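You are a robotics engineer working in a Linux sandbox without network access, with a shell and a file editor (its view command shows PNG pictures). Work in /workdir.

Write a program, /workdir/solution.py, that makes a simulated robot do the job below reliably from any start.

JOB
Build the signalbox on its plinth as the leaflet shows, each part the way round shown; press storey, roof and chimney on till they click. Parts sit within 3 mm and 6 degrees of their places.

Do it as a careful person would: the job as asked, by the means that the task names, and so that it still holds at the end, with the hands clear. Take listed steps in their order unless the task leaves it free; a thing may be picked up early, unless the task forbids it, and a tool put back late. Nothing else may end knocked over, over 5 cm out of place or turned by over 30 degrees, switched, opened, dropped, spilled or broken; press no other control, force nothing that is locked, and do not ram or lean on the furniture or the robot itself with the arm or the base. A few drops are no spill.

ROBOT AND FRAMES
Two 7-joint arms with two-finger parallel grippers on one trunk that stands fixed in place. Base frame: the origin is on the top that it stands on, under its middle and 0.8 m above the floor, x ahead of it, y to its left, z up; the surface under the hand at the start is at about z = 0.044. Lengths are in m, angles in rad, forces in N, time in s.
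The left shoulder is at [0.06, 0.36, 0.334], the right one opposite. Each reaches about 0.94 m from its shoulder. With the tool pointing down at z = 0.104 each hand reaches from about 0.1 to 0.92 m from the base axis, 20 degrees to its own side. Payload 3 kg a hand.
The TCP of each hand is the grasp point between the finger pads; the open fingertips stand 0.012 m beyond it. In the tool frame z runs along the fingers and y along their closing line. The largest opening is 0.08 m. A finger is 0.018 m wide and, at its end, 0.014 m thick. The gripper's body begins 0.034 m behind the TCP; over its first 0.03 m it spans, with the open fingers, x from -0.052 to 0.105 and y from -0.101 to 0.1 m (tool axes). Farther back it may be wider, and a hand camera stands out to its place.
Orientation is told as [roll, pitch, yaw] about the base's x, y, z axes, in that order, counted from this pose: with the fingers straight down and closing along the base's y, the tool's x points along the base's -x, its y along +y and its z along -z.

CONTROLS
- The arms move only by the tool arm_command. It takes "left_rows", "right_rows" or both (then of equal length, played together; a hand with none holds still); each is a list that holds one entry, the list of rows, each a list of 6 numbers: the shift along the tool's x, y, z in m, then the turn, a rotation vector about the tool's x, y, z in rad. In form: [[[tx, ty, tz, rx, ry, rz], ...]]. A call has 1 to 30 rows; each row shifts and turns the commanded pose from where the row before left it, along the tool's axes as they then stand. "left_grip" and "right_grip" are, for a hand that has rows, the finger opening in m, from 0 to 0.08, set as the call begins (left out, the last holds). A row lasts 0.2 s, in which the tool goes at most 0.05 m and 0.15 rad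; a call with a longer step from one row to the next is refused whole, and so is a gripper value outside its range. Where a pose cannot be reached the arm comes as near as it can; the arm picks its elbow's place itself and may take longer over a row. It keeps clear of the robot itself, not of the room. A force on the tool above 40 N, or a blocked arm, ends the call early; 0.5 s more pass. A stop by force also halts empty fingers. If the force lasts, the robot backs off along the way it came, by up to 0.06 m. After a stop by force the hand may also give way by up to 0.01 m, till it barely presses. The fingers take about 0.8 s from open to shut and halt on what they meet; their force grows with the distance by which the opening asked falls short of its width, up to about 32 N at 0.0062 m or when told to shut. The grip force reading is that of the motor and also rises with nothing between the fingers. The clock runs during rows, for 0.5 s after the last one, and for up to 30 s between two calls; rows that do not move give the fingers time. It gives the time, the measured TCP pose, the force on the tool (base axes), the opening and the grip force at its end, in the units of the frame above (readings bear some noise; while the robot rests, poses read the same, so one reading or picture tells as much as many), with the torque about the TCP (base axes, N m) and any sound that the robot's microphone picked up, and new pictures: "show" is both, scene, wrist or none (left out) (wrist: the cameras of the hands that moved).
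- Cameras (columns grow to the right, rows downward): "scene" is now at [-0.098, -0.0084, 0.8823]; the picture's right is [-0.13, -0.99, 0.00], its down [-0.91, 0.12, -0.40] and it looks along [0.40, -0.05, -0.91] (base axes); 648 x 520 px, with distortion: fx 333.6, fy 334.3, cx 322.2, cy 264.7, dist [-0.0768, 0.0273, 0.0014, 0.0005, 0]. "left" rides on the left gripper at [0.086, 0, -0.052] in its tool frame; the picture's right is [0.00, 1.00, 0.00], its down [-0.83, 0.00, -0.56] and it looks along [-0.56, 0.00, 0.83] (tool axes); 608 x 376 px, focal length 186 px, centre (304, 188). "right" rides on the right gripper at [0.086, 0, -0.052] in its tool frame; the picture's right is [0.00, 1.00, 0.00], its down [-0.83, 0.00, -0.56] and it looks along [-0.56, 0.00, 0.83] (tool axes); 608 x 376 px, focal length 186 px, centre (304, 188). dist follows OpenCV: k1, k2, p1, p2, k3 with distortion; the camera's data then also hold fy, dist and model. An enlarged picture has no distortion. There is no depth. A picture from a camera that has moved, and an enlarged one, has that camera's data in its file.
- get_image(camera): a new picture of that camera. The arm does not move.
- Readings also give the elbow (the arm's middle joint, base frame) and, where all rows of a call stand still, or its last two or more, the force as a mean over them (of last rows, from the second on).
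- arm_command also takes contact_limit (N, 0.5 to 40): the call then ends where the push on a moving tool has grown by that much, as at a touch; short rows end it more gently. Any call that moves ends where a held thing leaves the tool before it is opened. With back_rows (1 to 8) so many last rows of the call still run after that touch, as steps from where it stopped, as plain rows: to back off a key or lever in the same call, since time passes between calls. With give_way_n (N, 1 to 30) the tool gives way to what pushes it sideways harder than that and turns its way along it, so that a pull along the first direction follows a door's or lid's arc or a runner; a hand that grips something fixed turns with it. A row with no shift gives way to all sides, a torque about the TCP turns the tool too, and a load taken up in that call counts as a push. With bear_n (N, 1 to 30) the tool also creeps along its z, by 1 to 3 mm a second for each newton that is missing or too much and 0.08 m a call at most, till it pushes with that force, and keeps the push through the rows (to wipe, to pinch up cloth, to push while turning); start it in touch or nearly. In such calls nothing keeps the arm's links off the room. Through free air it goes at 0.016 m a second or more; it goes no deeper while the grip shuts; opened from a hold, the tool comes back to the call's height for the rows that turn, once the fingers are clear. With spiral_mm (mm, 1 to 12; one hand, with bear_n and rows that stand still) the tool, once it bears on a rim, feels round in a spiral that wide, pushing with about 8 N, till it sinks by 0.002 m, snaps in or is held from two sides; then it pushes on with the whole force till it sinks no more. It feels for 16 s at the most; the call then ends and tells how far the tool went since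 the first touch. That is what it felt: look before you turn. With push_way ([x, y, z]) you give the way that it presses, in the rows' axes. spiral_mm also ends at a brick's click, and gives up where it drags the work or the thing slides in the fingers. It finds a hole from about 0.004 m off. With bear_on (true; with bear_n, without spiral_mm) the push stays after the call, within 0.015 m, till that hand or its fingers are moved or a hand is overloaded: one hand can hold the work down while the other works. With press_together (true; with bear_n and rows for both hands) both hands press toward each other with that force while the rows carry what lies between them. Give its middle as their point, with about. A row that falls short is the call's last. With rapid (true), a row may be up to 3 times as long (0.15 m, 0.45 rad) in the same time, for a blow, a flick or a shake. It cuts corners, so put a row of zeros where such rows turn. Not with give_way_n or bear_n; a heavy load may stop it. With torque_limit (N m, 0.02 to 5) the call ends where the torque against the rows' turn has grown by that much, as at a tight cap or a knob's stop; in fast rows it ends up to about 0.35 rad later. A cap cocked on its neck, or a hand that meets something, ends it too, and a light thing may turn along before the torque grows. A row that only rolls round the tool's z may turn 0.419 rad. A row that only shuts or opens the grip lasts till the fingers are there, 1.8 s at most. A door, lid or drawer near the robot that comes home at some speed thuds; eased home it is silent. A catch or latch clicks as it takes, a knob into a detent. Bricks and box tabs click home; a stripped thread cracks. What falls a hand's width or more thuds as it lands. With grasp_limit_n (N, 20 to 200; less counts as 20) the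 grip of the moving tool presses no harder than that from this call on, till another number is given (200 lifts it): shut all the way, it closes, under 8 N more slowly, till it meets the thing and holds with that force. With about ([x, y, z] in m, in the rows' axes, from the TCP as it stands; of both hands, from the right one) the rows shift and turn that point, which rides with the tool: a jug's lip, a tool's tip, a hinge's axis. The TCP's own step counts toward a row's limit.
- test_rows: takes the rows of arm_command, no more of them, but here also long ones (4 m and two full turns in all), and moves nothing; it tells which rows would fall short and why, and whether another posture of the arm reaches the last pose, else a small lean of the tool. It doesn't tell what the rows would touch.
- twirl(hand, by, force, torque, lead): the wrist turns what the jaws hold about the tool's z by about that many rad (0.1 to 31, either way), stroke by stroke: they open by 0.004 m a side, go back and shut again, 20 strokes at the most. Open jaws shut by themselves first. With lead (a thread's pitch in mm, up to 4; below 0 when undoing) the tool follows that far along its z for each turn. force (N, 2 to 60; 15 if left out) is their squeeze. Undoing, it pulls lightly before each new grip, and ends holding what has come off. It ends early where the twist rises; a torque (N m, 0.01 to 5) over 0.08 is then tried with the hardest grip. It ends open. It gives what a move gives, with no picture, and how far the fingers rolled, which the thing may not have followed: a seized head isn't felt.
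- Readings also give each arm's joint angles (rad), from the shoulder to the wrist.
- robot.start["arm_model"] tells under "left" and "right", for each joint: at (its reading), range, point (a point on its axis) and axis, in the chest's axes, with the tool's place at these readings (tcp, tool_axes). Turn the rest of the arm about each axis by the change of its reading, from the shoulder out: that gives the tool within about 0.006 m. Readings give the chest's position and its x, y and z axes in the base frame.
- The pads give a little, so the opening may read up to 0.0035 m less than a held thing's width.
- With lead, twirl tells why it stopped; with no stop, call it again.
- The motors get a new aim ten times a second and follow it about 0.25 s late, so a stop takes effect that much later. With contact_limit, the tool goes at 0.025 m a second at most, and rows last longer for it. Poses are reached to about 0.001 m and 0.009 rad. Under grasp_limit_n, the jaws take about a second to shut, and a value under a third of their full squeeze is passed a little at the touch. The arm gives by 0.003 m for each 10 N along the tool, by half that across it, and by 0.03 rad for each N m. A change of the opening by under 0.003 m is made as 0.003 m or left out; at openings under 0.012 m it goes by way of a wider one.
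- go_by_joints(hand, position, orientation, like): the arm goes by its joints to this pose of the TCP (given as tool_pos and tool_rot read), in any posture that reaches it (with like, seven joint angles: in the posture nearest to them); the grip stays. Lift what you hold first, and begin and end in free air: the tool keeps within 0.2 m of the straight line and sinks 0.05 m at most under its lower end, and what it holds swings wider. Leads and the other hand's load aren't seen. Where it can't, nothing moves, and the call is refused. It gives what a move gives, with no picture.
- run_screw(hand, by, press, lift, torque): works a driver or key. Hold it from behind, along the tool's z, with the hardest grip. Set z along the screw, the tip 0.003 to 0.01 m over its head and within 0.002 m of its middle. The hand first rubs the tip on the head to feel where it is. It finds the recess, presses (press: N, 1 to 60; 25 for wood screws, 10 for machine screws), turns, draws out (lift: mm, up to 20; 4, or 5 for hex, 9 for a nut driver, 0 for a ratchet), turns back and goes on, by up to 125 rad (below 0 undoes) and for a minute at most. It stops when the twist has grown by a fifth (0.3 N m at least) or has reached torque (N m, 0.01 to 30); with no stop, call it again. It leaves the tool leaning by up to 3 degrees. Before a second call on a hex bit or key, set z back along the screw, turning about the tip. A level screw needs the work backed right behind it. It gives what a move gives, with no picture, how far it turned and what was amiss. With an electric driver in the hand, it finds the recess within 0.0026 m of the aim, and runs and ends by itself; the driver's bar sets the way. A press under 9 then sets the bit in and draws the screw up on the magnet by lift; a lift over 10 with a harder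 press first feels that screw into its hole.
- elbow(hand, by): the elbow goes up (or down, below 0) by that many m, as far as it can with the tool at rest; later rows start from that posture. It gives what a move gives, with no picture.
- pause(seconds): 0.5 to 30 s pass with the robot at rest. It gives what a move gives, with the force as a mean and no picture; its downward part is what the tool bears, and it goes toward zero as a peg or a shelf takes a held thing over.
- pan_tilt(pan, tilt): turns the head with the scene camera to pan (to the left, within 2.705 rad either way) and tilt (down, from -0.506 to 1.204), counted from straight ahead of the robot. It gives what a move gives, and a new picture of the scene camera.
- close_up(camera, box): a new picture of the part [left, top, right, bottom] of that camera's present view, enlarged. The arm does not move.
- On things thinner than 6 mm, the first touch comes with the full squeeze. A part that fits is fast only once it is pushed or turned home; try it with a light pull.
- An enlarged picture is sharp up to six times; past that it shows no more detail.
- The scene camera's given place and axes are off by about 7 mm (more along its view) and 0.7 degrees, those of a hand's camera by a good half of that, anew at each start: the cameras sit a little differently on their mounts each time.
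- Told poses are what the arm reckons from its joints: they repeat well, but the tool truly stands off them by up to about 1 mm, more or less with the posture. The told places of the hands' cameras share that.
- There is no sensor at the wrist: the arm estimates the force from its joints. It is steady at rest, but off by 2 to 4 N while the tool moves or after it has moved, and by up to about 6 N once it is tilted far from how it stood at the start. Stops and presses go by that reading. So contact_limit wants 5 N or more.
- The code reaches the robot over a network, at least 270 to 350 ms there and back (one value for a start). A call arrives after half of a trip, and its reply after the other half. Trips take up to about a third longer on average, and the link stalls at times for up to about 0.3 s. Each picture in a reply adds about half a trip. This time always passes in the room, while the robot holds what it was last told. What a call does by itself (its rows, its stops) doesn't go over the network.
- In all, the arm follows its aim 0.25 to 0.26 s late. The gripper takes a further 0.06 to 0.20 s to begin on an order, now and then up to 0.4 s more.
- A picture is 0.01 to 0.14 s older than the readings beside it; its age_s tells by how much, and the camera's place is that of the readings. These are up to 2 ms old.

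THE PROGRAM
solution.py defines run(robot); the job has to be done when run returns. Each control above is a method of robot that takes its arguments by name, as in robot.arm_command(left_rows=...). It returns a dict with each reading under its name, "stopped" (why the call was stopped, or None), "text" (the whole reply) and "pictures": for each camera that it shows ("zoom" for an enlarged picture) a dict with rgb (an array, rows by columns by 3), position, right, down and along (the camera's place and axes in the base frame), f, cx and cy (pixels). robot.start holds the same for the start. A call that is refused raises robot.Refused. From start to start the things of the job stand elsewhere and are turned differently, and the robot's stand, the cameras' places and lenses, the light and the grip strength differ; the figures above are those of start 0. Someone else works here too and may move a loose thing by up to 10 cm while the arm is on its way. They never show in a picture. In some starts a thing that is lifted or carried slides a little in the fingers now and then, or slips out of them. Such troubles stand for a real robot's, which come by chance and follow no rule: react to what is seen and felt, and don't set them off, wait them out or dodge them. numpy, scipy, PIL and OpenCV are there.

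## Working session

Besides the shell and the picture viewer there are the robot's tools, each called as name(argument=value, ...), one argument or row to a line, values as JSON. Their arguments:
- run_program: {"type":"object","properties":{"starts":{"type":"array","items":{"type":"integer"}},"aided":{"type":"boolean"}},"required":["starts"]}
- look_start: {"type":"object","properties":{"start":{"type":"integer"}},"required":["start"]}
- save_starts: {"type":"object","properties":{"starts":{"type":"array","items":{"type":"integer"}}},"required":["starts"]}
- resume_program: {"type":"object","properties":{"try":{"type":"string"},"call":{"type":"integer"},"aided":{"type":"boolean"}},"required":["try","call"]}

Start 0 reads:
time_s: 0.0
left_tool_pos: [0.4231, 0.2375, 0.3395]
left_tool_rot: [0.0, 0.0, 0.0]
left_contact_force: [0.0, 0.0, 0.0]
left_torque: [0.0, 0.0, 0.0]
left_width: 0.08
left_gripper_force: 0.1
left_joint angles: [0.857, -0.583, -0.483, 2.555, -0.286, 1.131, 0.569]
left_elbow: [0.0152, 0.4711, 0.6381]
right_tool_pos: [0.625, -0.2478, 0.294]
right_tool_rot: [0.0, 0.0, -0.002]
right_contact_force: [0.0, 0.0, 0.0]
right_torque: [0.0, 0.0, 0.0]
right_width: 0.08
right_gripper_force: 0.1
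right_joint angles: [0.105, 0.122, 0.094, 2.018, -0.014, 1.004, 0.206]
right_elbow: [0.1779, -0.34, 0.638]
chest position: [-0.0, -0.0001, 0.3342]
chest axes: [[1.0, 0.0, 0.0], [0.0, 1.0, 0.0], [0.0, 0.0, 1.0]]
head pan, tilt: [-0.134, 1.155]
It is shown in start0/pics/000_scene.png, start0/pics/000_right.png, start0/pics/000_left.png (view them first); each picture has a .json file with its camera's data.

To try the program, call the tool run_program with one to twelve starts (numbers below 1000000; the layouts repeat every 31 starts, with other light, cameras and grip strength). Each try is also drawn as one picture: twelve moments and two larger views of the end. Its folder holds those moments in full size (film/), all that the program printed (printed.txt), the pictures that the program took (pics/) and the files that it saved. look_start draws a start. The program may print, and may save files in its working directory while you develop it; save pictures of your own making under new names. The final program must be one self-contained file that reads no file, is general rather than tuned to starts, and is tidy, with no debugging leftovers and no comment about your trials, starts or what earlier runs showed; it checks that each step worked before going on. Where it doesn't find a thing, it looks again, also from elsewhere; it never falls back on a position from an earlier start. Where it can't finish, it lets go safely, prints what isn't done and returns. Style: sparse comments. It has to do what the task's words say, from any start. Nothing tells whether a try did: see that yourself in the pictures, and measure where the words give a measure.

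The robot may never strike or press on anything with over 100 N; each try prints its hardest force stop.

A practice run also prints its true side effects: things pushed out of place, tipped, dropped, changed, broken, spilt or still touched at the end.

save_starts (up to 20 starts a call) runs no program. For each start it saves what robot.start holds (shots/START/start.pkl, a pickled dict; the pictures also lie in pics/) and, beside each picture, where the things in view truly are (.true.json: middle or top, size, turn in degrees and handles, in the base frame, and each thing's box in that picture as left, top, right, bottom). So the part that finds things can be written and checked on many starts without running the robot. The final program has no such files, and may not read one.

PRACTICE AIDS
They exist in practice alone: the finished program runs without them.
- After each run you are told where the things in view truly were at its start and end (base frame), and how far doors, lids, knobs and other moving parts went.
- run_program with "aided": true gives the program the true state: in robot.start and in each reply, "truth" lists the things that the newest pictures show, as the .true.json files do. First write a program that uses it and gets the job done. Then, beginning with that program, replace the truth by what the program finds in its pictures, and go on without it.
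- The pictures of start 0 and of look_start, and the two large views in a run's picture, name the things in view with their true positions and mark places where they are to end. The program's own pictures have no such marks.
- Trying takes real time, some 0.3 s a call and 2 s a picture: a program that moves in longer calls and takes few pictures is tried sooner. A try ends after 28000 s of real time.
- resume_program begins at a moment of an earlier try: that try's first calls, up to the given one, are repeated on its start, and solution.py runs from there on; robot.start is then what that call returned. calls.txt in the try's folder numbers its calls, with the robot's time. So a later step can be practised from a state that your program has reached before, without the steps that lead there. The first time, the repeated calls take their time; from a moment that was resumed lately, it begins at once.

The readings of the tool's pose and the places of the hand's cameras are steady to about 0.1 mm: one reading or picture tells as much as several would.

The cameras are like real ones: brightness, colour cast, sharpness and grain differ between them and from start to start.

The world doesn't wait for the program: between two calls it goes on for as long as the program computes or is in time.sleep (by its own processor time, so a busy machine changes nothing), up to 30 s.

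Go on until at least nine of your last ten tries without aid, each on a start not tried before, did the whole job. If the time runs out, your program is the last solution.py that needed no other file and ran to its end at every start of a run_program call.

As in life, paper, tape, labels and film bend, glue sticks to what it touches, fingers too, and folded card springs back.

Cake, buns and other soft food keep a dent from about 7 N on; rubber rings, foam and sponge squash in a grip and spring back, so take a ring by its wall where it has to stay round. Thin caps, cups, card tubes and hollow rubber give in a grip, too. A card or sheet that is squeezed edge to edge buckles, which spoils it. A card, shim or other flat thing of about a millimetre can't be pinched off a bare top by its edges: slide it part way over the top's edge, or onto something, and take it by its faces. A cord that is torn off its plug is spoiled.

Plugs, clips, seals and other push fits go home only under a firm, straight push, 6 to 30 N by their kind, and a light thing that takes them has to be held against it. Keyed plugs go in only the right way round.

```bash
cd /workdir; ls -laR . | head -50; cat start0/pics/*.json; nproc; free -g; python3 -c "import cv2, numpy, scipy; print(cv2.__version__, numpy.__version__, scipy.__version__)"; python3 --version
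```

```text
.:
total 16
drwxr-xr-x  4 agent agent 4096 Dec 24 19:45 .
drwxr-xr-x 22 root  root  4096 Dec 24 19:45 ..
drwxr-xr-x  2 agent agent 4096 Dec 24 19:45 pics
drwxr-xr-x  3 agent agent 4096 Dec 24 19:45 start0

./pics:
total 8
drwxr-xr-x 2 agent agent 4096 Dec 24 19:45 .
drwxr-xr-x 4 agent agent 4096 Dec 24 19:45 ..

./start0:
total 12
drwxr-xr-x 3 agent agent 4096 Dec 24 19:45 .
drwxr-xr-x 4 agent agent 4096 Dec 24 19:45 ..
drwxr-xr-x 2 agent agent 4096 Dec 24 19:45 pics

./start0/pics:
total 1052
drwxr-xr-x 2 agent agent   4096 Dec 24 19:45 .
drwxr-xr-x 3 agent agent   4096 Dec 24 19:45 ..
-rw-r--r-- 1 agent agent    196 Jan  1  1970 000_left.json
-rw-r--r-- 1 agent agent 315624 Jan  1  1970 000_left.png
-rw-r--r-- 1 agent agent    192 Jan  1  1970 000_right.json
-rw-r--r-- 1 agent agent 317441 Jan  1  1970 000_right.png
-rw-r--r-- 1 agent agent    276 Jan  1  1970 000_scene.json
-rw-r--r-- 1 agent agent 417469 Jan  1  1970 000_scene.png
{"position": [0.3363, 0.2379, 0.3915], "right": [-0.0012, 1.0, -0.0005], "down": [0.8263, 0.0013, 0.5632], "along": [0.5632, 0.0002, -0.8263], "f": 186.2, "cx": 304.0, "cy": 188.0, "age_s": 0.016}{"position": [0.5388, -0.2476, 0.346], "right": [0.0002, 1.0, -0.0002], "down": [0.8269, 0.0, 0.5622], "along": [0.5622, -0.0002, -0.8269], "f": 186.2, "cx": 304.0, "cy": 188.0, "age_s": 0.04}{"position": [-0.098, -0.0084, 0.8823], "right": [-0.1342, -0.991, 0.0], "down": [-0.9065, 0.1227, -0.404], "along": [0.4004, -0.0542, -0.9147], "f": 333.6, "cx": 322.2, "cy": 264.7, "fy": 334.3, "dist": [-0.0768, 0.0273, 0.0014, 0.0005, 0], "model": "radial", "age_s": 0.038}2
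               total        used        free      shared  buff/cache   available
Mem:               3           0           3           0           0           3
Swap:              0           0           0
4.12.0 2.3.5 1.16.1
Python 3.13.15
```

View /workdir/start0/pics/000_scene.png

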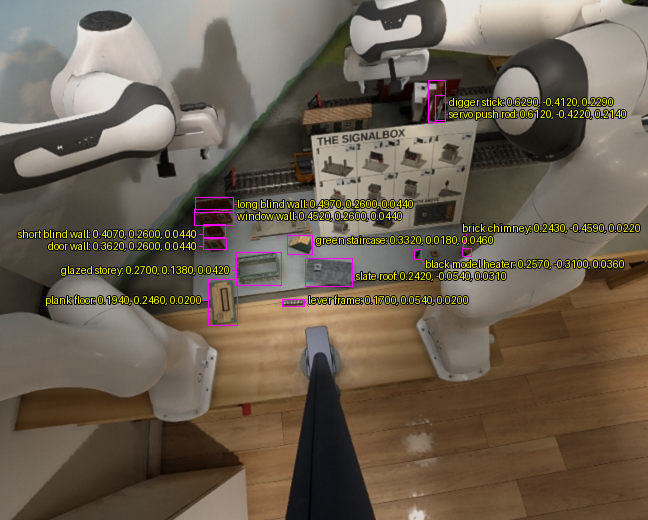

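View /workdir/start0/pics/000_right.png

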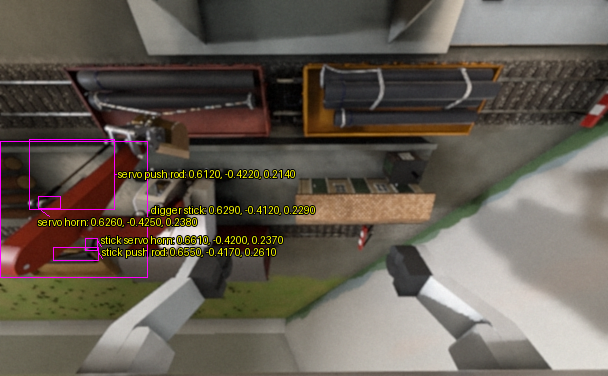

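View /workdir/start0/pics/000_left.png

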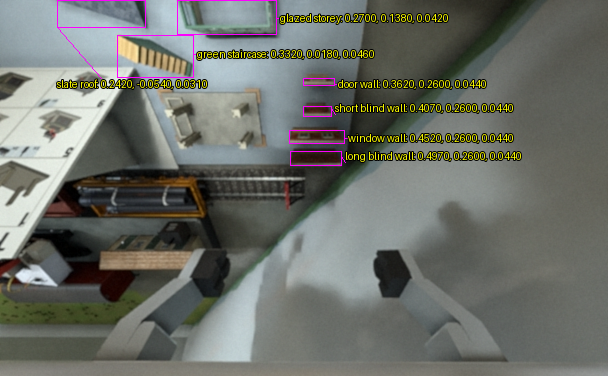

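save_starts(
  starts=[0,1,2,3,4,5,6,7,8,9,10,11,12,13,14,15],
)

```text
shots/0: start.pkl, pics/000_scene.true.json, pics/000_right.true.json, pics/000_left.true.json
shots/1: start.pkl, pics/000_scene.true.json, pics/000_right.true.json, pics/000_left.true.json
shots/2: start.pkl, pics/000_scene.true.json, pics/000_right.true.json, pics/000_left.true.json
shots/3: start.pkl, pics/000_scene.true.json, pics/000_right.true.json, pics/000_left.true.json
shots/4: start.pkl, pics/000_scene.true.json, pics/000_right.true.json, pics/000_left.true.json
shots/5: start.pkl, pics/000_scene.true.json, pics/000_right.true.json, pics/000_left.true.json
shots/6: start.pkl, pics/000_scene.true.json, pics/000_right.true.json, pics/000_left.true.json
shots/7: start.pkl, pics/000_scene.true.json, pics/000_right.true.json, pics/000_left.true.json
shots/8: start.pkl, pics/000_scene.true.json, pics/000_right.true.json, pics/000_left.true.json
shots/9: start.pkl, pics/000_scene.true.json, pics/000_right.true.json, pics/000_left.true.json
shots/10: start.pkl, pics/000_scene.true.json, pics/000_right.true.json, pics/000_left.true.json
shots/11: start.pkl, pics/000_scene.true.json, pics/000_right.true.json, pics/000_left.true.json
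shots/12: start.pkl, pics/000_scene.true.json, pics/000_right.true.json, pics/000_left.true.json
shots/13: start.pkl, pics/000_scene.true.json, pics/000_right.true.json, pics/000_left.true.json
shots/14: start.pkl, pics/000_scene.true.json, pics/000_right.true.json, pics/000_left.true.json
shots/15: start.pkl, pics/000_scene.true.json, pics/000_right.true.json, pics/000_left.true.json
```

look_start(
  start=1,
)

```text
time_s: 0.0
left_tool_pos: [0.438, 0.2082, 0.3649]
left_tool_rot: [-0.002, 0.0, 0.0]
left_contact_force: [0.0, 0.0, 0.0]
left_torque: [0.0, 0.0, 0.0]
left_width: 0.08
left_gripper_force: 0.0
left_joint angles: [0.391, -0.456, -0.009, 2.449, -0.003, 1.147, 0.384]
left_elbow: [-0.0001, 0.385, 0.6539]
right_tool_pos: [0.6179, -0.2873, 0.3528]
right_tool_rot: [0.0, 0.0, 0.0]
right_contact_force: [0.0, 0.0, 0.0]
right_torque: [0.0, 0.0, 0.0]
right_width: 0.08
right_gripper_force: 0.0
right_joint angles: [0.07, 0.03, 0.059, 1.977, -0.002, 1.133, 0.131]
right_elbow: [0.1509, -0.349, 0.6468]
chest position: [-0.0001, 0.0002, 0.3339]
chest axes: [[1.0, -0.0002, 0.0], [0.0002, 1.0, 0.0], [0.0, 0.0, 1.0]]
pictures: runs/002_start1/pics/000_scene.png, runs/002_start1/pics/000_right.png, runs/002_start1/pics/000_left.png
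```

```bash
cd /workdir; ls -R shots/0 runs; cat shots/0/pics/000_scene.true.json; echo; cat shots/0/pics/000_left.true.json; python3 -c "
import pickle
d=pickle.load(open('shots/0/start.pkl','rb'))
for k,v in d.items():
    if k=='pictures':
        for c,p in v.items(): print(c,{a:(b if a!='rgb' else b.shape) for a,b in p.items()})
    else: print(k,v)
"
```

```text
runs:
002_start1

runs/002_start1:
pics

runs/002_start1/pics:
000_left.json
000_left.png
000_right.json
000_right.png
000_scene.json
000_scene.png

shots/0:
pics
start.pkl

shots/0/pics:
000_left.json
000_left.png
000_left.true.json
000_right.json
000_right.png
000_right.true.json
000_scene.json
000_scene.png
000_scene.true.json
{"time_s": 0.0, "things": [{"name": "long blind wall", "centre": [0.497, 0.26, 0.044], "size": [0.097, 0.004, 0.06], "yaw": -90.0, "tilt": 0, "foot_top_z": [0.014, 0.074], "box": [195, 197, 233, 212]}, {"name": "short blind wall", "centre": [0.407, 0.26, 0.044], "size": [0.045, 0.004, 0.06], "yaw": -90.0, "tilt": 0, "foot_top_z": [0.014, 0.074], "box": [203, 224, 225, 237]}, {"name": "door wall", "centre": [0.362, 0.26, 0.044], "size": [0.045, 0.004, 0.06], "yaw": -90.0, "tilt": 0, "foot_top_z": [0.014, 0.074], "box": [203, 238, 226, 249]}, {"name": "window wall", "centre": [0.452, 0.26, 0.044], "size": [0.097, 0.004, 0.06], "yaw": -90.0, "tilt": 0, "foot_top_z": [0.014, 0.074], "box": [194, 209, 233, 225]}, {"name": "plank floor", "centre": [0.194, 0.246, 0.02], "size": [0.116, 0.064, 0.018], "yaw": 1.0, "tilt": 14, "foot_top_z": [-0.003, 0.043], "box": [208, 279, 237, 325]}, {"name": "lever frame", "centre": [0.17, 0.054, 0.02], "size": [0.056, 0.012, 0.039], "yaw": 85.0, "tilt": 0, "foot_top_z": [0.0, 0.039], "box": [282, 299, 304, 306]}, {"name": "black model heater", "centre":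 [0.257, -0.31, 0.036], "size": [0.013, 0.013, 0.044], "yaw": -90.0, "tilt": 0, "foot_top_z": [0.014, 0.058], "box": [414, 249, 421, 259]}, {"name": "green staircase", "centre": [0.332, 0.018, 0.046], "size": [0.022, 0.066, 0.064], "yaw": 151.0, "tilt": 0, "foot_top_z": [0.014, 0.078], "box": [287, 235, 312, 254]}, {"name": "glazed storey", "centre": [0.27, 0.138, 0.042], "size": [0.112, 0.058, 0.056], "yaw": 91.0, "tilt": 0, "foot_top_z": [0.014, 0.07], "box": [236, 252, 281, 285]}, {"name": "slate roof", "centre": [0.242, -0.054, 0.031], "size": [0.124, 0.07, 0.034], "yaw": -105.0, "tilt": 0, "foot_top_z": [0.014, 0.048], "box": [305, 258, 352, 286]}, {"name": "brick chimney", "centre": [0.243, -0.459, 0.022], "size": [0.016, 0.016, 0.04], "yaw": -154.0, "tilt": 87, "foot_top_z": [0.013, 0.031], "box": [462, 248, 471, 256]}, {"name": "stick push rod", "centre": [0.655, -0.417, 0.261], "moves": "turns", "axis": [0.24, 0.97, 0.0], "pivot": [0.669, -0.422, 0.244], "now": 0.0, "shut_open": [0.0, 80.0]}, {"name": "digger stick", "centre": [0.629, -0.412, 0.229], "moves": "turns", "axis": [0.24, 0.97, 0.0], "pivot": [0.642, -0.415, 0.245], "now": -0.0, "shut_open": [0.0, 28.0], "box": [428, 80, 445, 122]}, {"name": "stick servo horn", "centre": [0.661, -0.42, 0.237], "moves": "turns", "axis": [0.24, 0.97, 0.0], "pivot": [0.655, -0.419, 0.231], "now": -0.0, "shut_open": [0.0, 80.0]}, {"name": "servo horn", "centre": [0.626, -0.425, 0.238], "moves": "turns", "axis": [0.24, 0.97, 0.0], "pivot": [0.631, -0.412, 0.236], "now": -0.0, "shut_open": [0.0, 80.0]}, {"name": "servo push rod", "centre": [0.612, -0.422, 0.214], "moves": "turns", "axis": [0.24, 0.97, 0.0], "pivot": [0.626, -0.411, 0.244], "now": 0.0, "shut_open": [0.0, 80.0], "box": [435, 95, 445, 120]}]}
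{"time_s": 0.0, "things": [{"name": "long blind wall", "centre": [0.497, 0.26, 0.044], "size": [0.097, 0.004, 0.06], "yaw": -90.0, "tilt": 0, "foot_top_z": [0.014, 0.074], "box": [290, 151, 341, 166]}, {"name": "short blind wall", "centre": [0.407, 0.26, 0.044], "size": [0.045, 0.004, 0.06], "yaw": -90.0, "tilt": 0, "foot_top_z": [0.014, 0.074], "box": [303, 106, 331, 116]}, {"name": "door wall", "centre": [0.362, 0.26, 0.044], "size": [0.045, 0.004, 0.06], "yaw": -90.0, "tilt": 0, "foot_top_z": [0.014, 0.074], "box": [303, 78, 334, 85]}, {"name": "window wall", "centre": [0.452, 0.26, 0.044], "size": [0.097, 0.004, 0.06], "yaw": -90.0, "tilt": 0, "foot_top_z": [0.014, 0.074], "box": [289, 130, 344, 143]}, {"name": "plank floor", "centre": [0.194, 0.246, 0.02], "size": [0.116, 0.064, 0.018], "yaw": 1.0, "tilt": 14, "foot_top_z": [-0.003, 0.043]}, {"name": "lever frame", "centre": [0.17, 0.054, 0.02], "size": [0.056, 0.012, 0.039], "yaw": 85.0, "tilt": 0, "foot_top_z": [0.0, 0.039]}, {"name": "black model heater", "centre": [0.257, -0.31, 0.036], "size": [0.013, 0.013, 0.044], "yaw": -90.0, "tilt": 0, "foot_top_z": [0.014, 0.058]}, {"name": "green staircase", "centre": [0.332, 0.018, 0.046], "size": [0.022, 0.066, 0.064], "yaw": 151.0, "tilt": 0, "foot_top_z": [0.014, 0.078], "box": [117, 35, 193, 77]}, {"name": "glazed storey", "centre": [0.27, 0.138, 0.042], "size": [0.112, 0.058, 0.056], "yaw": 91.0, "tilt": 0, "foot_top_z": [0.014, 0.07], "box": [177, 0, 276, 34]}, {"name": "slate roof", "centre": [0.242, -0.054, 0.031], "size": [0.124, 0.07, 0.034], "yaw": -105.0, "tilt": 0, "foot_top_z": [0.014, 0.048], "box": [57, 0, 145, 27]}, {"name": "brick chimney", "centre": [0.243, -0.459, 0.022], "size": [0.016, 0.016, 0.04], "yaw": -154.0, "tilt": 87, "foot_top_z": [0.013,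 0.031]}, {"name": "stick push rod", "centre": [0.655, -0.417, 0.261], "moves": "turns", "axis": [0.24, 0.97, 0.0], "pivot": [0.669, -0.422, 0.244], "now": 0.0, "shut_open": [0.0, 80.0]}, {"name": "digger stick", "centre": [0.629, -0.412, 0.229], "moves": "turns", "axis": [0.24, 0.97, 0.0], "pivot": [0.642, -0.415, 0.245], "now": -0.0, "shut_open": [0.0, 28.0]}, {"name": "stick servo horn", "centre": [0.661, -0.42, 0.237], "moves": "turns", "axis": [0.24, 0.97, 0.0], "pivot": [0.655, -0.419, 0.231], "now": -0.0, "shut_open": [0.0, 80.0]}, {"name": "servo horn", "centre": [0.626, -0.425, 0.238], "moves": "turns", "axis": [0.24, 0.97, 0.0], "pivot": [0.631, -0.412, 0.236], "now": -0.0, "shut_open": [0.0, 80.0]}, {"name": "servo push rod", "centre": [0.612, -0.422, 0.214], "moves": "turns", "axis": [0.24, 0.97, 0.0], "pivot": [0.626, -0.411, 0.244], "now": 0.0, "shut_open": [0.0, 80.0]}]}stopped None
text time_s: 0.0
left_tool_pos: [0.4231, 0.2375, 0.3395]
left_tool_rot: [0.0, 0.0, 0.0]
left_contact_force: [0.0, 0.0, 0.0]
left_torque: [0.0, 0.0, 0.0]
left_width: 0.08
left_gripper_force: 0.1
left_joint angles: [0.857, -0.583, -0.483, 2.555, -0.286, 1.131, 0.569]
left_elbow: [0.0152, 0.4711, 0.6381]
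right_tool_pos: [0.625, -0.2478, 0.294]
right_tool_rot: [0.0, 0.0, -0.002]
right_contact_force: [0.0, 0.0, 0.0]
right_torque: [0.0, 0.0, 0.0]
right_width: 0.08
right_gripper_force: 0.1
right_joint angles: [0.105, 0.122, 0.094, 2.018, -0.014, 1.004, 0.206]
right_elbow: [0.1779, -0.34, 0.638]
chest position: [-0.0, -0.0001, 0.3342]
chest axes: [[1.0, 0.0, 0.0], [0.0, 1.0, 0.0], [0.0, 0.0, 1.0]]
head pan, tilt: [-0.134, 1.155]
time_s 0.0
left_tool_pos [0.4231, 0.2375, 0.3395]
left_tool_rot [0.0, 0.0, 0.0]
left_contact_force [0.0, 0.0, 0.0]
left_torque [0.0, 0.0, 0.0]
left_width 0.08
left_gripper_force 0.1
left_joint angles [0.857, -0.583, -0.483, 2.555, -0.286, 1.131, 0.569]
left_elbow [0.0152, 0.4711, 0.6381]
right_tool_pos [0.625, -0.2478, 0.294]
right_tool_rot [0.0, 0.0, -0.002]
right_contact_force [0.0, 0.0, 0.0]
right_torque [0.0, 0.0, 0.0]
right_width 0.08
right_gripper_force 0.1
right_joint angles [0.105, 0.122, 0.094, 2.018, -0.014, 1.004, 0.206]
right_elbow [0.1779, -0.34, 0.638]
chest position [-0.0, -0.0001, 0.3342]
chest axes [[1.0, 0.0, 0.0], [0.0, 1.0, 0.0], [0.0, 0.0, 1.0]]
head pan, tilt [-0.134, 1.155]
scene {'position': array([-0.098 , -0.0084,  0.8823]), 'right': array([-0.1342, -0.991 ,  0.    ]), 'down': array([-0.9065,  0.1227, -0.404 ]), 'along': array([ 0.4004, -0.0542, -0.9147]), 'f': 333.6, 'cx': 322.2, 'cy': 264.7, 'fy': 334.3, 'dist': array([-0.0768,  0.0273,  0.0014,  0.0005,  0.    ]), 'model': 'radial', 'age_s': 0.038, 'rgb': (520, 648, 3)}
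right {'position': array([ 0.5388, -0.2476,  0.346 ]), 'right': array([ 2.e-04,  1.e+00, -2.e-04]), 'down': array([0.8269, 0.    , 0.5622]), 'along': array([ 5.622e-01, -2.000e-04, -8.269e-01]), 'f': 186.2, 'cx': 304.0, 'cy': 188.0, 'age_s': 0.04, 'rgb': (376, 608, 3)}
left {'position': array([0.3363, 0.2379, 0.3915]), 'right': array([-1.2e-03,  1.0e+00, -5.0e-04]), 'down': array([0.8263, 0.0013, 0.5632]), 'along': array([ 5.632e-01,  2.000e-04, -8.263e-01]), 'f': 186.2, 'cx': 304.0, 'cy': 188.0, 'age_s': 0.016, 'rgb': (376, 608, 3)}
arm_model {'left': {'at': [0.85696, -0.58364, -0.48398, 2.55464, -0.28676, 1.13132, 0.5688], 'range': [[-2.86234, 2.86234], [-1.72788, 1.72788], [-2.86234, 2.86234], [0.10472, 3.03687], [-2.86234, 2.86234], [-0.57596, 3.12414], [-3.64774, 2.07694]], 'point': [[0.06, 0.36, 0.0], [0.06, 0.36, 0.0], [-0.054, 0.4916, 0.2637], [0.0149, 0.4707, 0.304], [0.3488, 0.2852, 0.2125], [0.3488, 0.2852, 0.2125], [0.423, 0.2377, 0.1056]], 'axis': [[0.0, 0.0, -1.0], [0.7559, 0.6547, 0.0], [0.3608, -0.4165, -0.8345], [0.4149, 0.873, -0.2564], [-0.763, 0.4873, 0.4246], [0.5381, 0.8429, -0.0003], [-0.0006, 0.0008, 1.0]], 'slides': [False, False, False, False, False, False, False], 'tcp': [0.4231, 0.2376, 0.0056], 'tool_axes': [[-1.0, -0.0005, -0.0006], [-0.0005, 1.0, -0.0008], [0.0006, -0.0008, -1.0]]}, 'right': {'at': [0.10385, 0.12165, 0.09495, 2.01725, -0.01379, 1.00356, 0.20665], 'range': [[-2.86234, 2.86234], [-1.72788, 1.72788], [-2.86234, 2.86234], [0.10472, 3.03687], [-2.86234, 2.86234], [-0.57596, 3.12414], [-3.64774, 2.07694]], 'point': [[0.06, -0.36, 0.0], [0.06, -0.36, 0.0], [0.0981, -0.356, 0.3137], [0.1784, -0.3398, 0.3037], [0.539, -0.2658, 0.1669], [0.539, -0.2658, 0.1669], [0.6252, -0.2479, 0.0599]], 'axis': [[0.0, 0.0, 1.0], [-0.1037, 0.9946,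 0.0], [0.1207, 0.0126, 0.9926], [-0.1968, 0.9804, 0.0115], [0.8255, 0.172, -0.5375], [-0.2041, 0.979, -0.0002], [-0.0002, -0.0002, -1.0]], 'slides': [False, False, False, False, False, False, False], 'tcp': [0.6252, -0.2479, -0.0401], 'tool_axes': [[-1.0, 0.0012, 0.0002], [0.0012, 1.0, -0.0002], [-0.0002, -0.0002, -1.0]]}}
```

View /workdir/runs/002_start1/pics/000_scene.png

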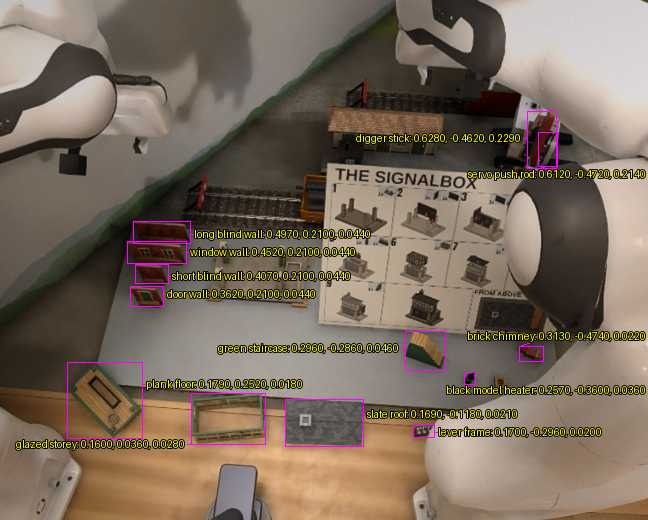

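save_starts(
  starts=[16,17,18,19,20,21,22,23,24,25,26,27,28,29,30],
)

```text
shots/16: start.pkl, pics/000_scene.true.json, pics/000_right.true.json, pics/000_left.true.json
shots/17: start.pkl, pics/000_scene.true.json, pics/000_right.true.json, pics/000_left.true.json
shots/18: start.pkl, pics/000_scene.true.json, pics/000_right.true.json, pics/000_left.true.json
shots/19: start.pkl, pics/000_scene.true.json, pics/000_right.true.json, pics/000_left.true.json
shots/20: start.pkl, pics/000_scene.true.json, pics/000_right.true.json, pics/000_left.true.json
shots/21: start.pkl, pics/000_scene.true.json, pics/000_right.true.json, pics/000_left.true.json
shots/22: start.pkl, pics/000_scene.true.json, pics/000_right.true.json, pics/000_left.true.json
shots/23: start.pkl, pics/000_scene.true.json, pics/000_right.true.json, pics/000_left.true.json
shots/24: start.pkl, pics/000_scene.true.json, pics/000_right.true.json, pics/000_left.true.json
shots/25: start.pkl, pics/000_scene.true.json, pics/000_right.true.json, pics/000_left.true.json
shots/26: start.pkl, pics/000_scene.true.json, pics/000_right.true.json, pics/000_left.true.json
shots/27: start.pkl, pics/000_scene.true.json, pics/000_right.true.json, pics/000_left.true.json
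shots/28: start.pkl, pics/000_scene.true.json, pics/000_right.true.json, pics/000_left.true.json
shots/29: start.pkl, pics/000_scene.true.json, pics/000_right.true.json, pics/000_left.true.json
shots/30: start.pkl, pics/000_scene.true.json, pics/000_right.true.json, pics/000_left.true.json
```

```bash
cd /workdir; cat > summ.py <<'E'
import json,pickle,glob,collections,os
import numpy as np
rows=collections.defaultdict(list)
for s in range(31):
    if not os.path.exists(f'shots/{s}'): continue
    d=pickle.load(open(f'shots/{s}/start.pkl','rb'))
    p=d['pictures']['scene']
    print(s,p['position'],p['along'],p['f'],p['rgb'].shape,d['head pan, tilt'],d['left_tool_pos'],d['right_tool_pos'],d['pictures']['left']['f'],d['pictures']['left']['rgb'].shape)
    for t in json.load(open(f'shots/{s}/pics/000_scene.true.json'))['things']:
        if 'size' in t: rows[t['name']].append((s,t['centre'],t['size'],t['yaw'],t['tilt'],t['foot_top_z']))
for k,v in rows.items():
    print(k)
    for r in v: print('  ',*r)
E
python3 summ.py
```

```text
0 [-0.098  -0.0084  0.8823] [ 0.4004 -0.0542 -0.9147] 333.6 (520, 648, 3) [-0.134, 1.155] [0.4231, 0.2375, 0.3395] [0.625, -0.2478, 0.294] 186.2 (376, 608, 3)Traceback (most recent call last):
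  File "/workdir/summ.py", line 8, in <module>
    print(s,p['position'],p['along'],p['f'],p['rgb'].shape,d['head pan, tilt'],d['left_tool_pos'],d['right_tool_pos'],d['pictures']['left']['f'],d['pictures']['left']['rgb'].shape)
                                                           ~^^^^^^^^^^^^^^^^^^
KeyError: 'head pan, tilt'
```

```bash
cd /workdir; sed -i "s/d\['head pan, tilt'\]/d.get('head pan, tilt')/" summ.py; python3 summ.py | head -31
```

```text
0 [-0.098  -0.0084  0.8823] [ 0.4004 -0.0542 -0.9147] 333.6 (520, 648, 3) [-0.134, 1.155] [0.4231, 0.2375, 0.3395] [0.625, -0.2478, 0.294] 186.2 (376, 608, 3)
1 [-0.1014 -0.1056  1.0208] [ 0.4929  0.032  -0.8695] 608.8 (520, 648, 3) None [0.438, 0.2082, 0.3649] [0.6179, -0.2873, 0.3528] 186.2 (376, 608, 3)
2 [-0.0927 -0.0114  0.8871] [ 0.4643 -0.079  -0.8822] 340.4 (520, 648, 3) [-0.169, 1.08] [0.5002, 0.2518, 0.3166] [0.5996, -0.1682, 0.3048] 186.2 (376, 608, 3)
3 [-0.0984 -0.0033  0.8817] [ 0.3943 -0.0212 -0.9187] 319.6 (520, 648, 3) [-0.054, 1.164] [0.423, 0.238, 0.3597] [0.5981, -0.1064, 0.3487] 186.2 (376, 608, 3)
4 [-0.0977 -0.0057  0.8823] [ 0.4028 -0.0369 -0.9145] 286.9 (520, 648, 3) [-0.091, 1.154] [0.4123, 0.2556, 0.2678] [0.6658, -0.1507, 0.2674] 186.2 (376, 608, 3)
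5 [-0.0987 -0.008   0.8817] [ 0.3919 -0.0513 -0.9186] 269.0 (520, 648, 3) [-0.131, 1.164] [0.4613, 0.2625, 0.286] [0.6154, -0.1471, 0.3301] 186.2 (376, 608, 3)
6 [-0.0958  0.0016  0.8837] [ 0.4241  0.0101 -0.9055] 315.8 (520, 648, 3) [0.024, 1.133] [0.4255, 0.3641, 0.3489] [0.482, -0.0613, 0.3577] 186.2 (376, 608, 3)
7 [-0.0958  0.002   0.8836] [ 0.423   0.0131 -0.9061] 351.0 (520, 648, 3) [0.031, 1.134] [0.3955, 0.2813, 0.3039] [0.5071, -0.1213, 0.3516] 186.2 (376, 608, 3)
8 [-0.093  -0.0135  0.8873] [ 0.4629 -0.0938 -0.8814] 356.3 (520, 648, 3) [-0.199, 1.079] [0.4441, 0.1947, 0.3082] [0.6232, -0.2887, 0.2841] 186.2 (376, 608, 3)
9 [-0.0902  0.073   1.0269] [ 0.3836 -0.1009 -0.918 ] 630.3 (520, 648, 3) None [0.5115, 0.1993, 0.3495] [0.5468, -0.2297, 0.2632] 186.2 (376, 608, 3)
10 [-0.0939  0.0013  0.8852] [ 0.4444  0.0086 -0.8958] 320.2 (520, 648, 3) [0.019, 1.11] [0.3891, 0.2901, 0.3472] [0.5534, -0.0832, 0.3238] 186.2 (376, 608, 3)
11 [-9.110e-02 -1.000e-04  8.877e-01] [ 4.781e-01 -6.000e-04 -8.783e-01] 287.3 (520, 648, 3) [-0.002, 1.072] [0.4236, 0.2909, 0.2707] [0.5983, -0.1668, 0.3327] 186.2 (376, 608, 3)
12 [-0.117   0.3469  0.9132] [ 0.4332 -0.3828 -0.816 ] 605.9 (520, 648, 3) None [0.4109, 0.2565, 0.359] [0.5418, -0.1487, 0.2915] 186.2 (376, 608, 3)
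13 [-0.0734 -1.1714  0.3748] [ 0.3208  0.9298 -0.1803] 647.8 (520, 648, 3) None [0.4516, 0.2803, 0.3255] [0.5525, -0.1858, 0.3647] 186.2 (376, 608, 3)
14 [-9.480e-02  5.000e-04  8.844e-01] [ 0.435   0.0034 -0.9004] 311.1 (520, 648, 3) [0.009, 1.121] [0.5018, 0.2482, 0.3066] [0.6214, -0.1883, 0.2577] 186.2 (376, 608, 3)
15 [-0.0962 -0.0019  0.8833] [ 0.4187 -0.0132 -0.908 ] 286.8 (520, 648, 3) [-0.031, 1.138] [0.5221, 0.2029, 0.3024] [0.534, -0.1872, 0.2916] 186.2 (376, 608, 3)
16 [-0.0917 -0.0117  0.8881] [ 0.4758 -0.0819 -0.8757] 332.9 (520, 648, 3) [-0.171, 1.066] [0.4462, 0.258, 0.274] [0.54, -0.156, 0.3069] 186.2 (376, 608, 3)
17 [-0.0893 -0.0031  0.8895] [ 0.4996 -0.0221 -0.8659] 315.1 (520, 648, 3) [-0.044, 1.047] [0.4027, 0.2707, 0.3541] [0.6761, -0.0434, 0.3139] 186.2 (376, 608, 3)
18 [-0.0959 -0.0078  0.884 ] [ 0.4252 -0.0523 -0.9036] 360.6 (520, 648, 3) [-0.122, 1.127] [0.5058, 0.2414, 0.3153] [0.4743, -0.2542, 0.2887] 186.2 (376, 608, 3)
19 [-0.0948  0.0099  0.8851] [ 0.4383  0.0669 -0.8963] 264.8 (520, 648, 3) [0.152, 1.112] [0.3983, 0.2772, 0.2746] [0.629, -0.0964, 0.292] 186.2 (376, 608, 3)
20 [-0.0987  0.0186  0.8836] [ 0.4036  0.1226 -0.9067] 276.2 (520, 648, 3) [0.295, 1.136] [0.364, 0.3722, 0.2885] [0.5689, -0.0606, 0.317] 186.2 (376, 608, 3)
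21 [-0.0953 -0.0036  0.8841] [ 0.4288 -0.0236 -0.9031] 344.6 (520, 648, 3) [-0.056, 1.127] [0.4132, 0.255, 0.3428] [0.6234, -0.1245, 0.3334] 186.2 (376, 608, 3)
22 [-0.0964 -0.0077  0.8836] [ 0.4195 -0.0509 -0.9063] 304.3 (520, 648, 3) [-0.12, 1.134] [0.4899, 0.2302, 0.3547] [0.59, -0.2004, 0.2639] 186.2 (376, 608, 3)
23 [-0.0921  0.0065  0.881 ] [ 0.4427  0.0424 -0.8956] 354.8 (520, 648, 3) [0.096, 1.11] [0.4387, 0.3394, 0.3636] [0.5544, -0.0779, 0.3246] 186.2 (376, 608, 3)
24 [-0.1134 -0.0998  1.0259] [ 0.3979  0.0547 -0.9158] 538.1 (520, 648, 3) None [0.3992, 0.2756, 0.2848] [0.5158, -0.137, 0.3623] 186.2 (376, 608, 3)
25 [-0.2541  0.0251  1.3809] [ 0.3577 -0.0834 -0.9301] 647.8 (520, 648, 3) None [0.417, 0.2481, 0.2981] [0.5723, -0.1933, 0.2602] 186.2 (376, 608, 3)
26 [-9.54e-02 -1.00e-04  8.84e-01] [ 4.280e-01 -4.000e-04 -9.038e-01] 294.1 (520, 648, 3) [0.0, 1.129] [0.4903, 0.2651, 0.2769] [0.6611, -0.219, 0.3057] 186.2 (376, 608, 3)
27 [-0.0769 -0.0738  1.0105] [ 0.3912  0.0293 -0.9198] 572.6 (520, 648, 3) None [0.4869, 0.2252, 0.3415] [0.5078, -0.108, 0.3386] 186.2 (376, 608, 3)
28 [-0.0567  0.023   1.0037] [ 0.3647 -0.0655 -0.9288] 455.4 (520, 648, 3) None [0.4179, 0.3208, 0.3653] [0.5783, -0.1917, 0.3357] 186.2 (376, 608, 3)
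29 [-0.0608 -0.9555  0.3454] [ 0.3085  0.9214 -0.2363] 647.8 (520, 648, 3) None [0.4365, 0.2118, 0.3511] [0.5272, -0.1878, 0.36] 186.2 (376, 608, 3)
30 [-0.1006 -0.0093  0.8804] [ 0.3719 -0.0588 -0.9264] 323.4 (520, 648, 3) [-0.157, 1.185] [0.525, 0.1935, 0.3049] [0.6181, -0.3152, 0.3404] 186.2 (376, 608, 3)Traceback (most recent call last):
  File "/workdir/summ.py", line 13, in <module>
    for r in v: print('  ',*r)
                ~~~~~^^^^^^^^^
BrokenPipeError: [Errno 32] Broken pipe
```

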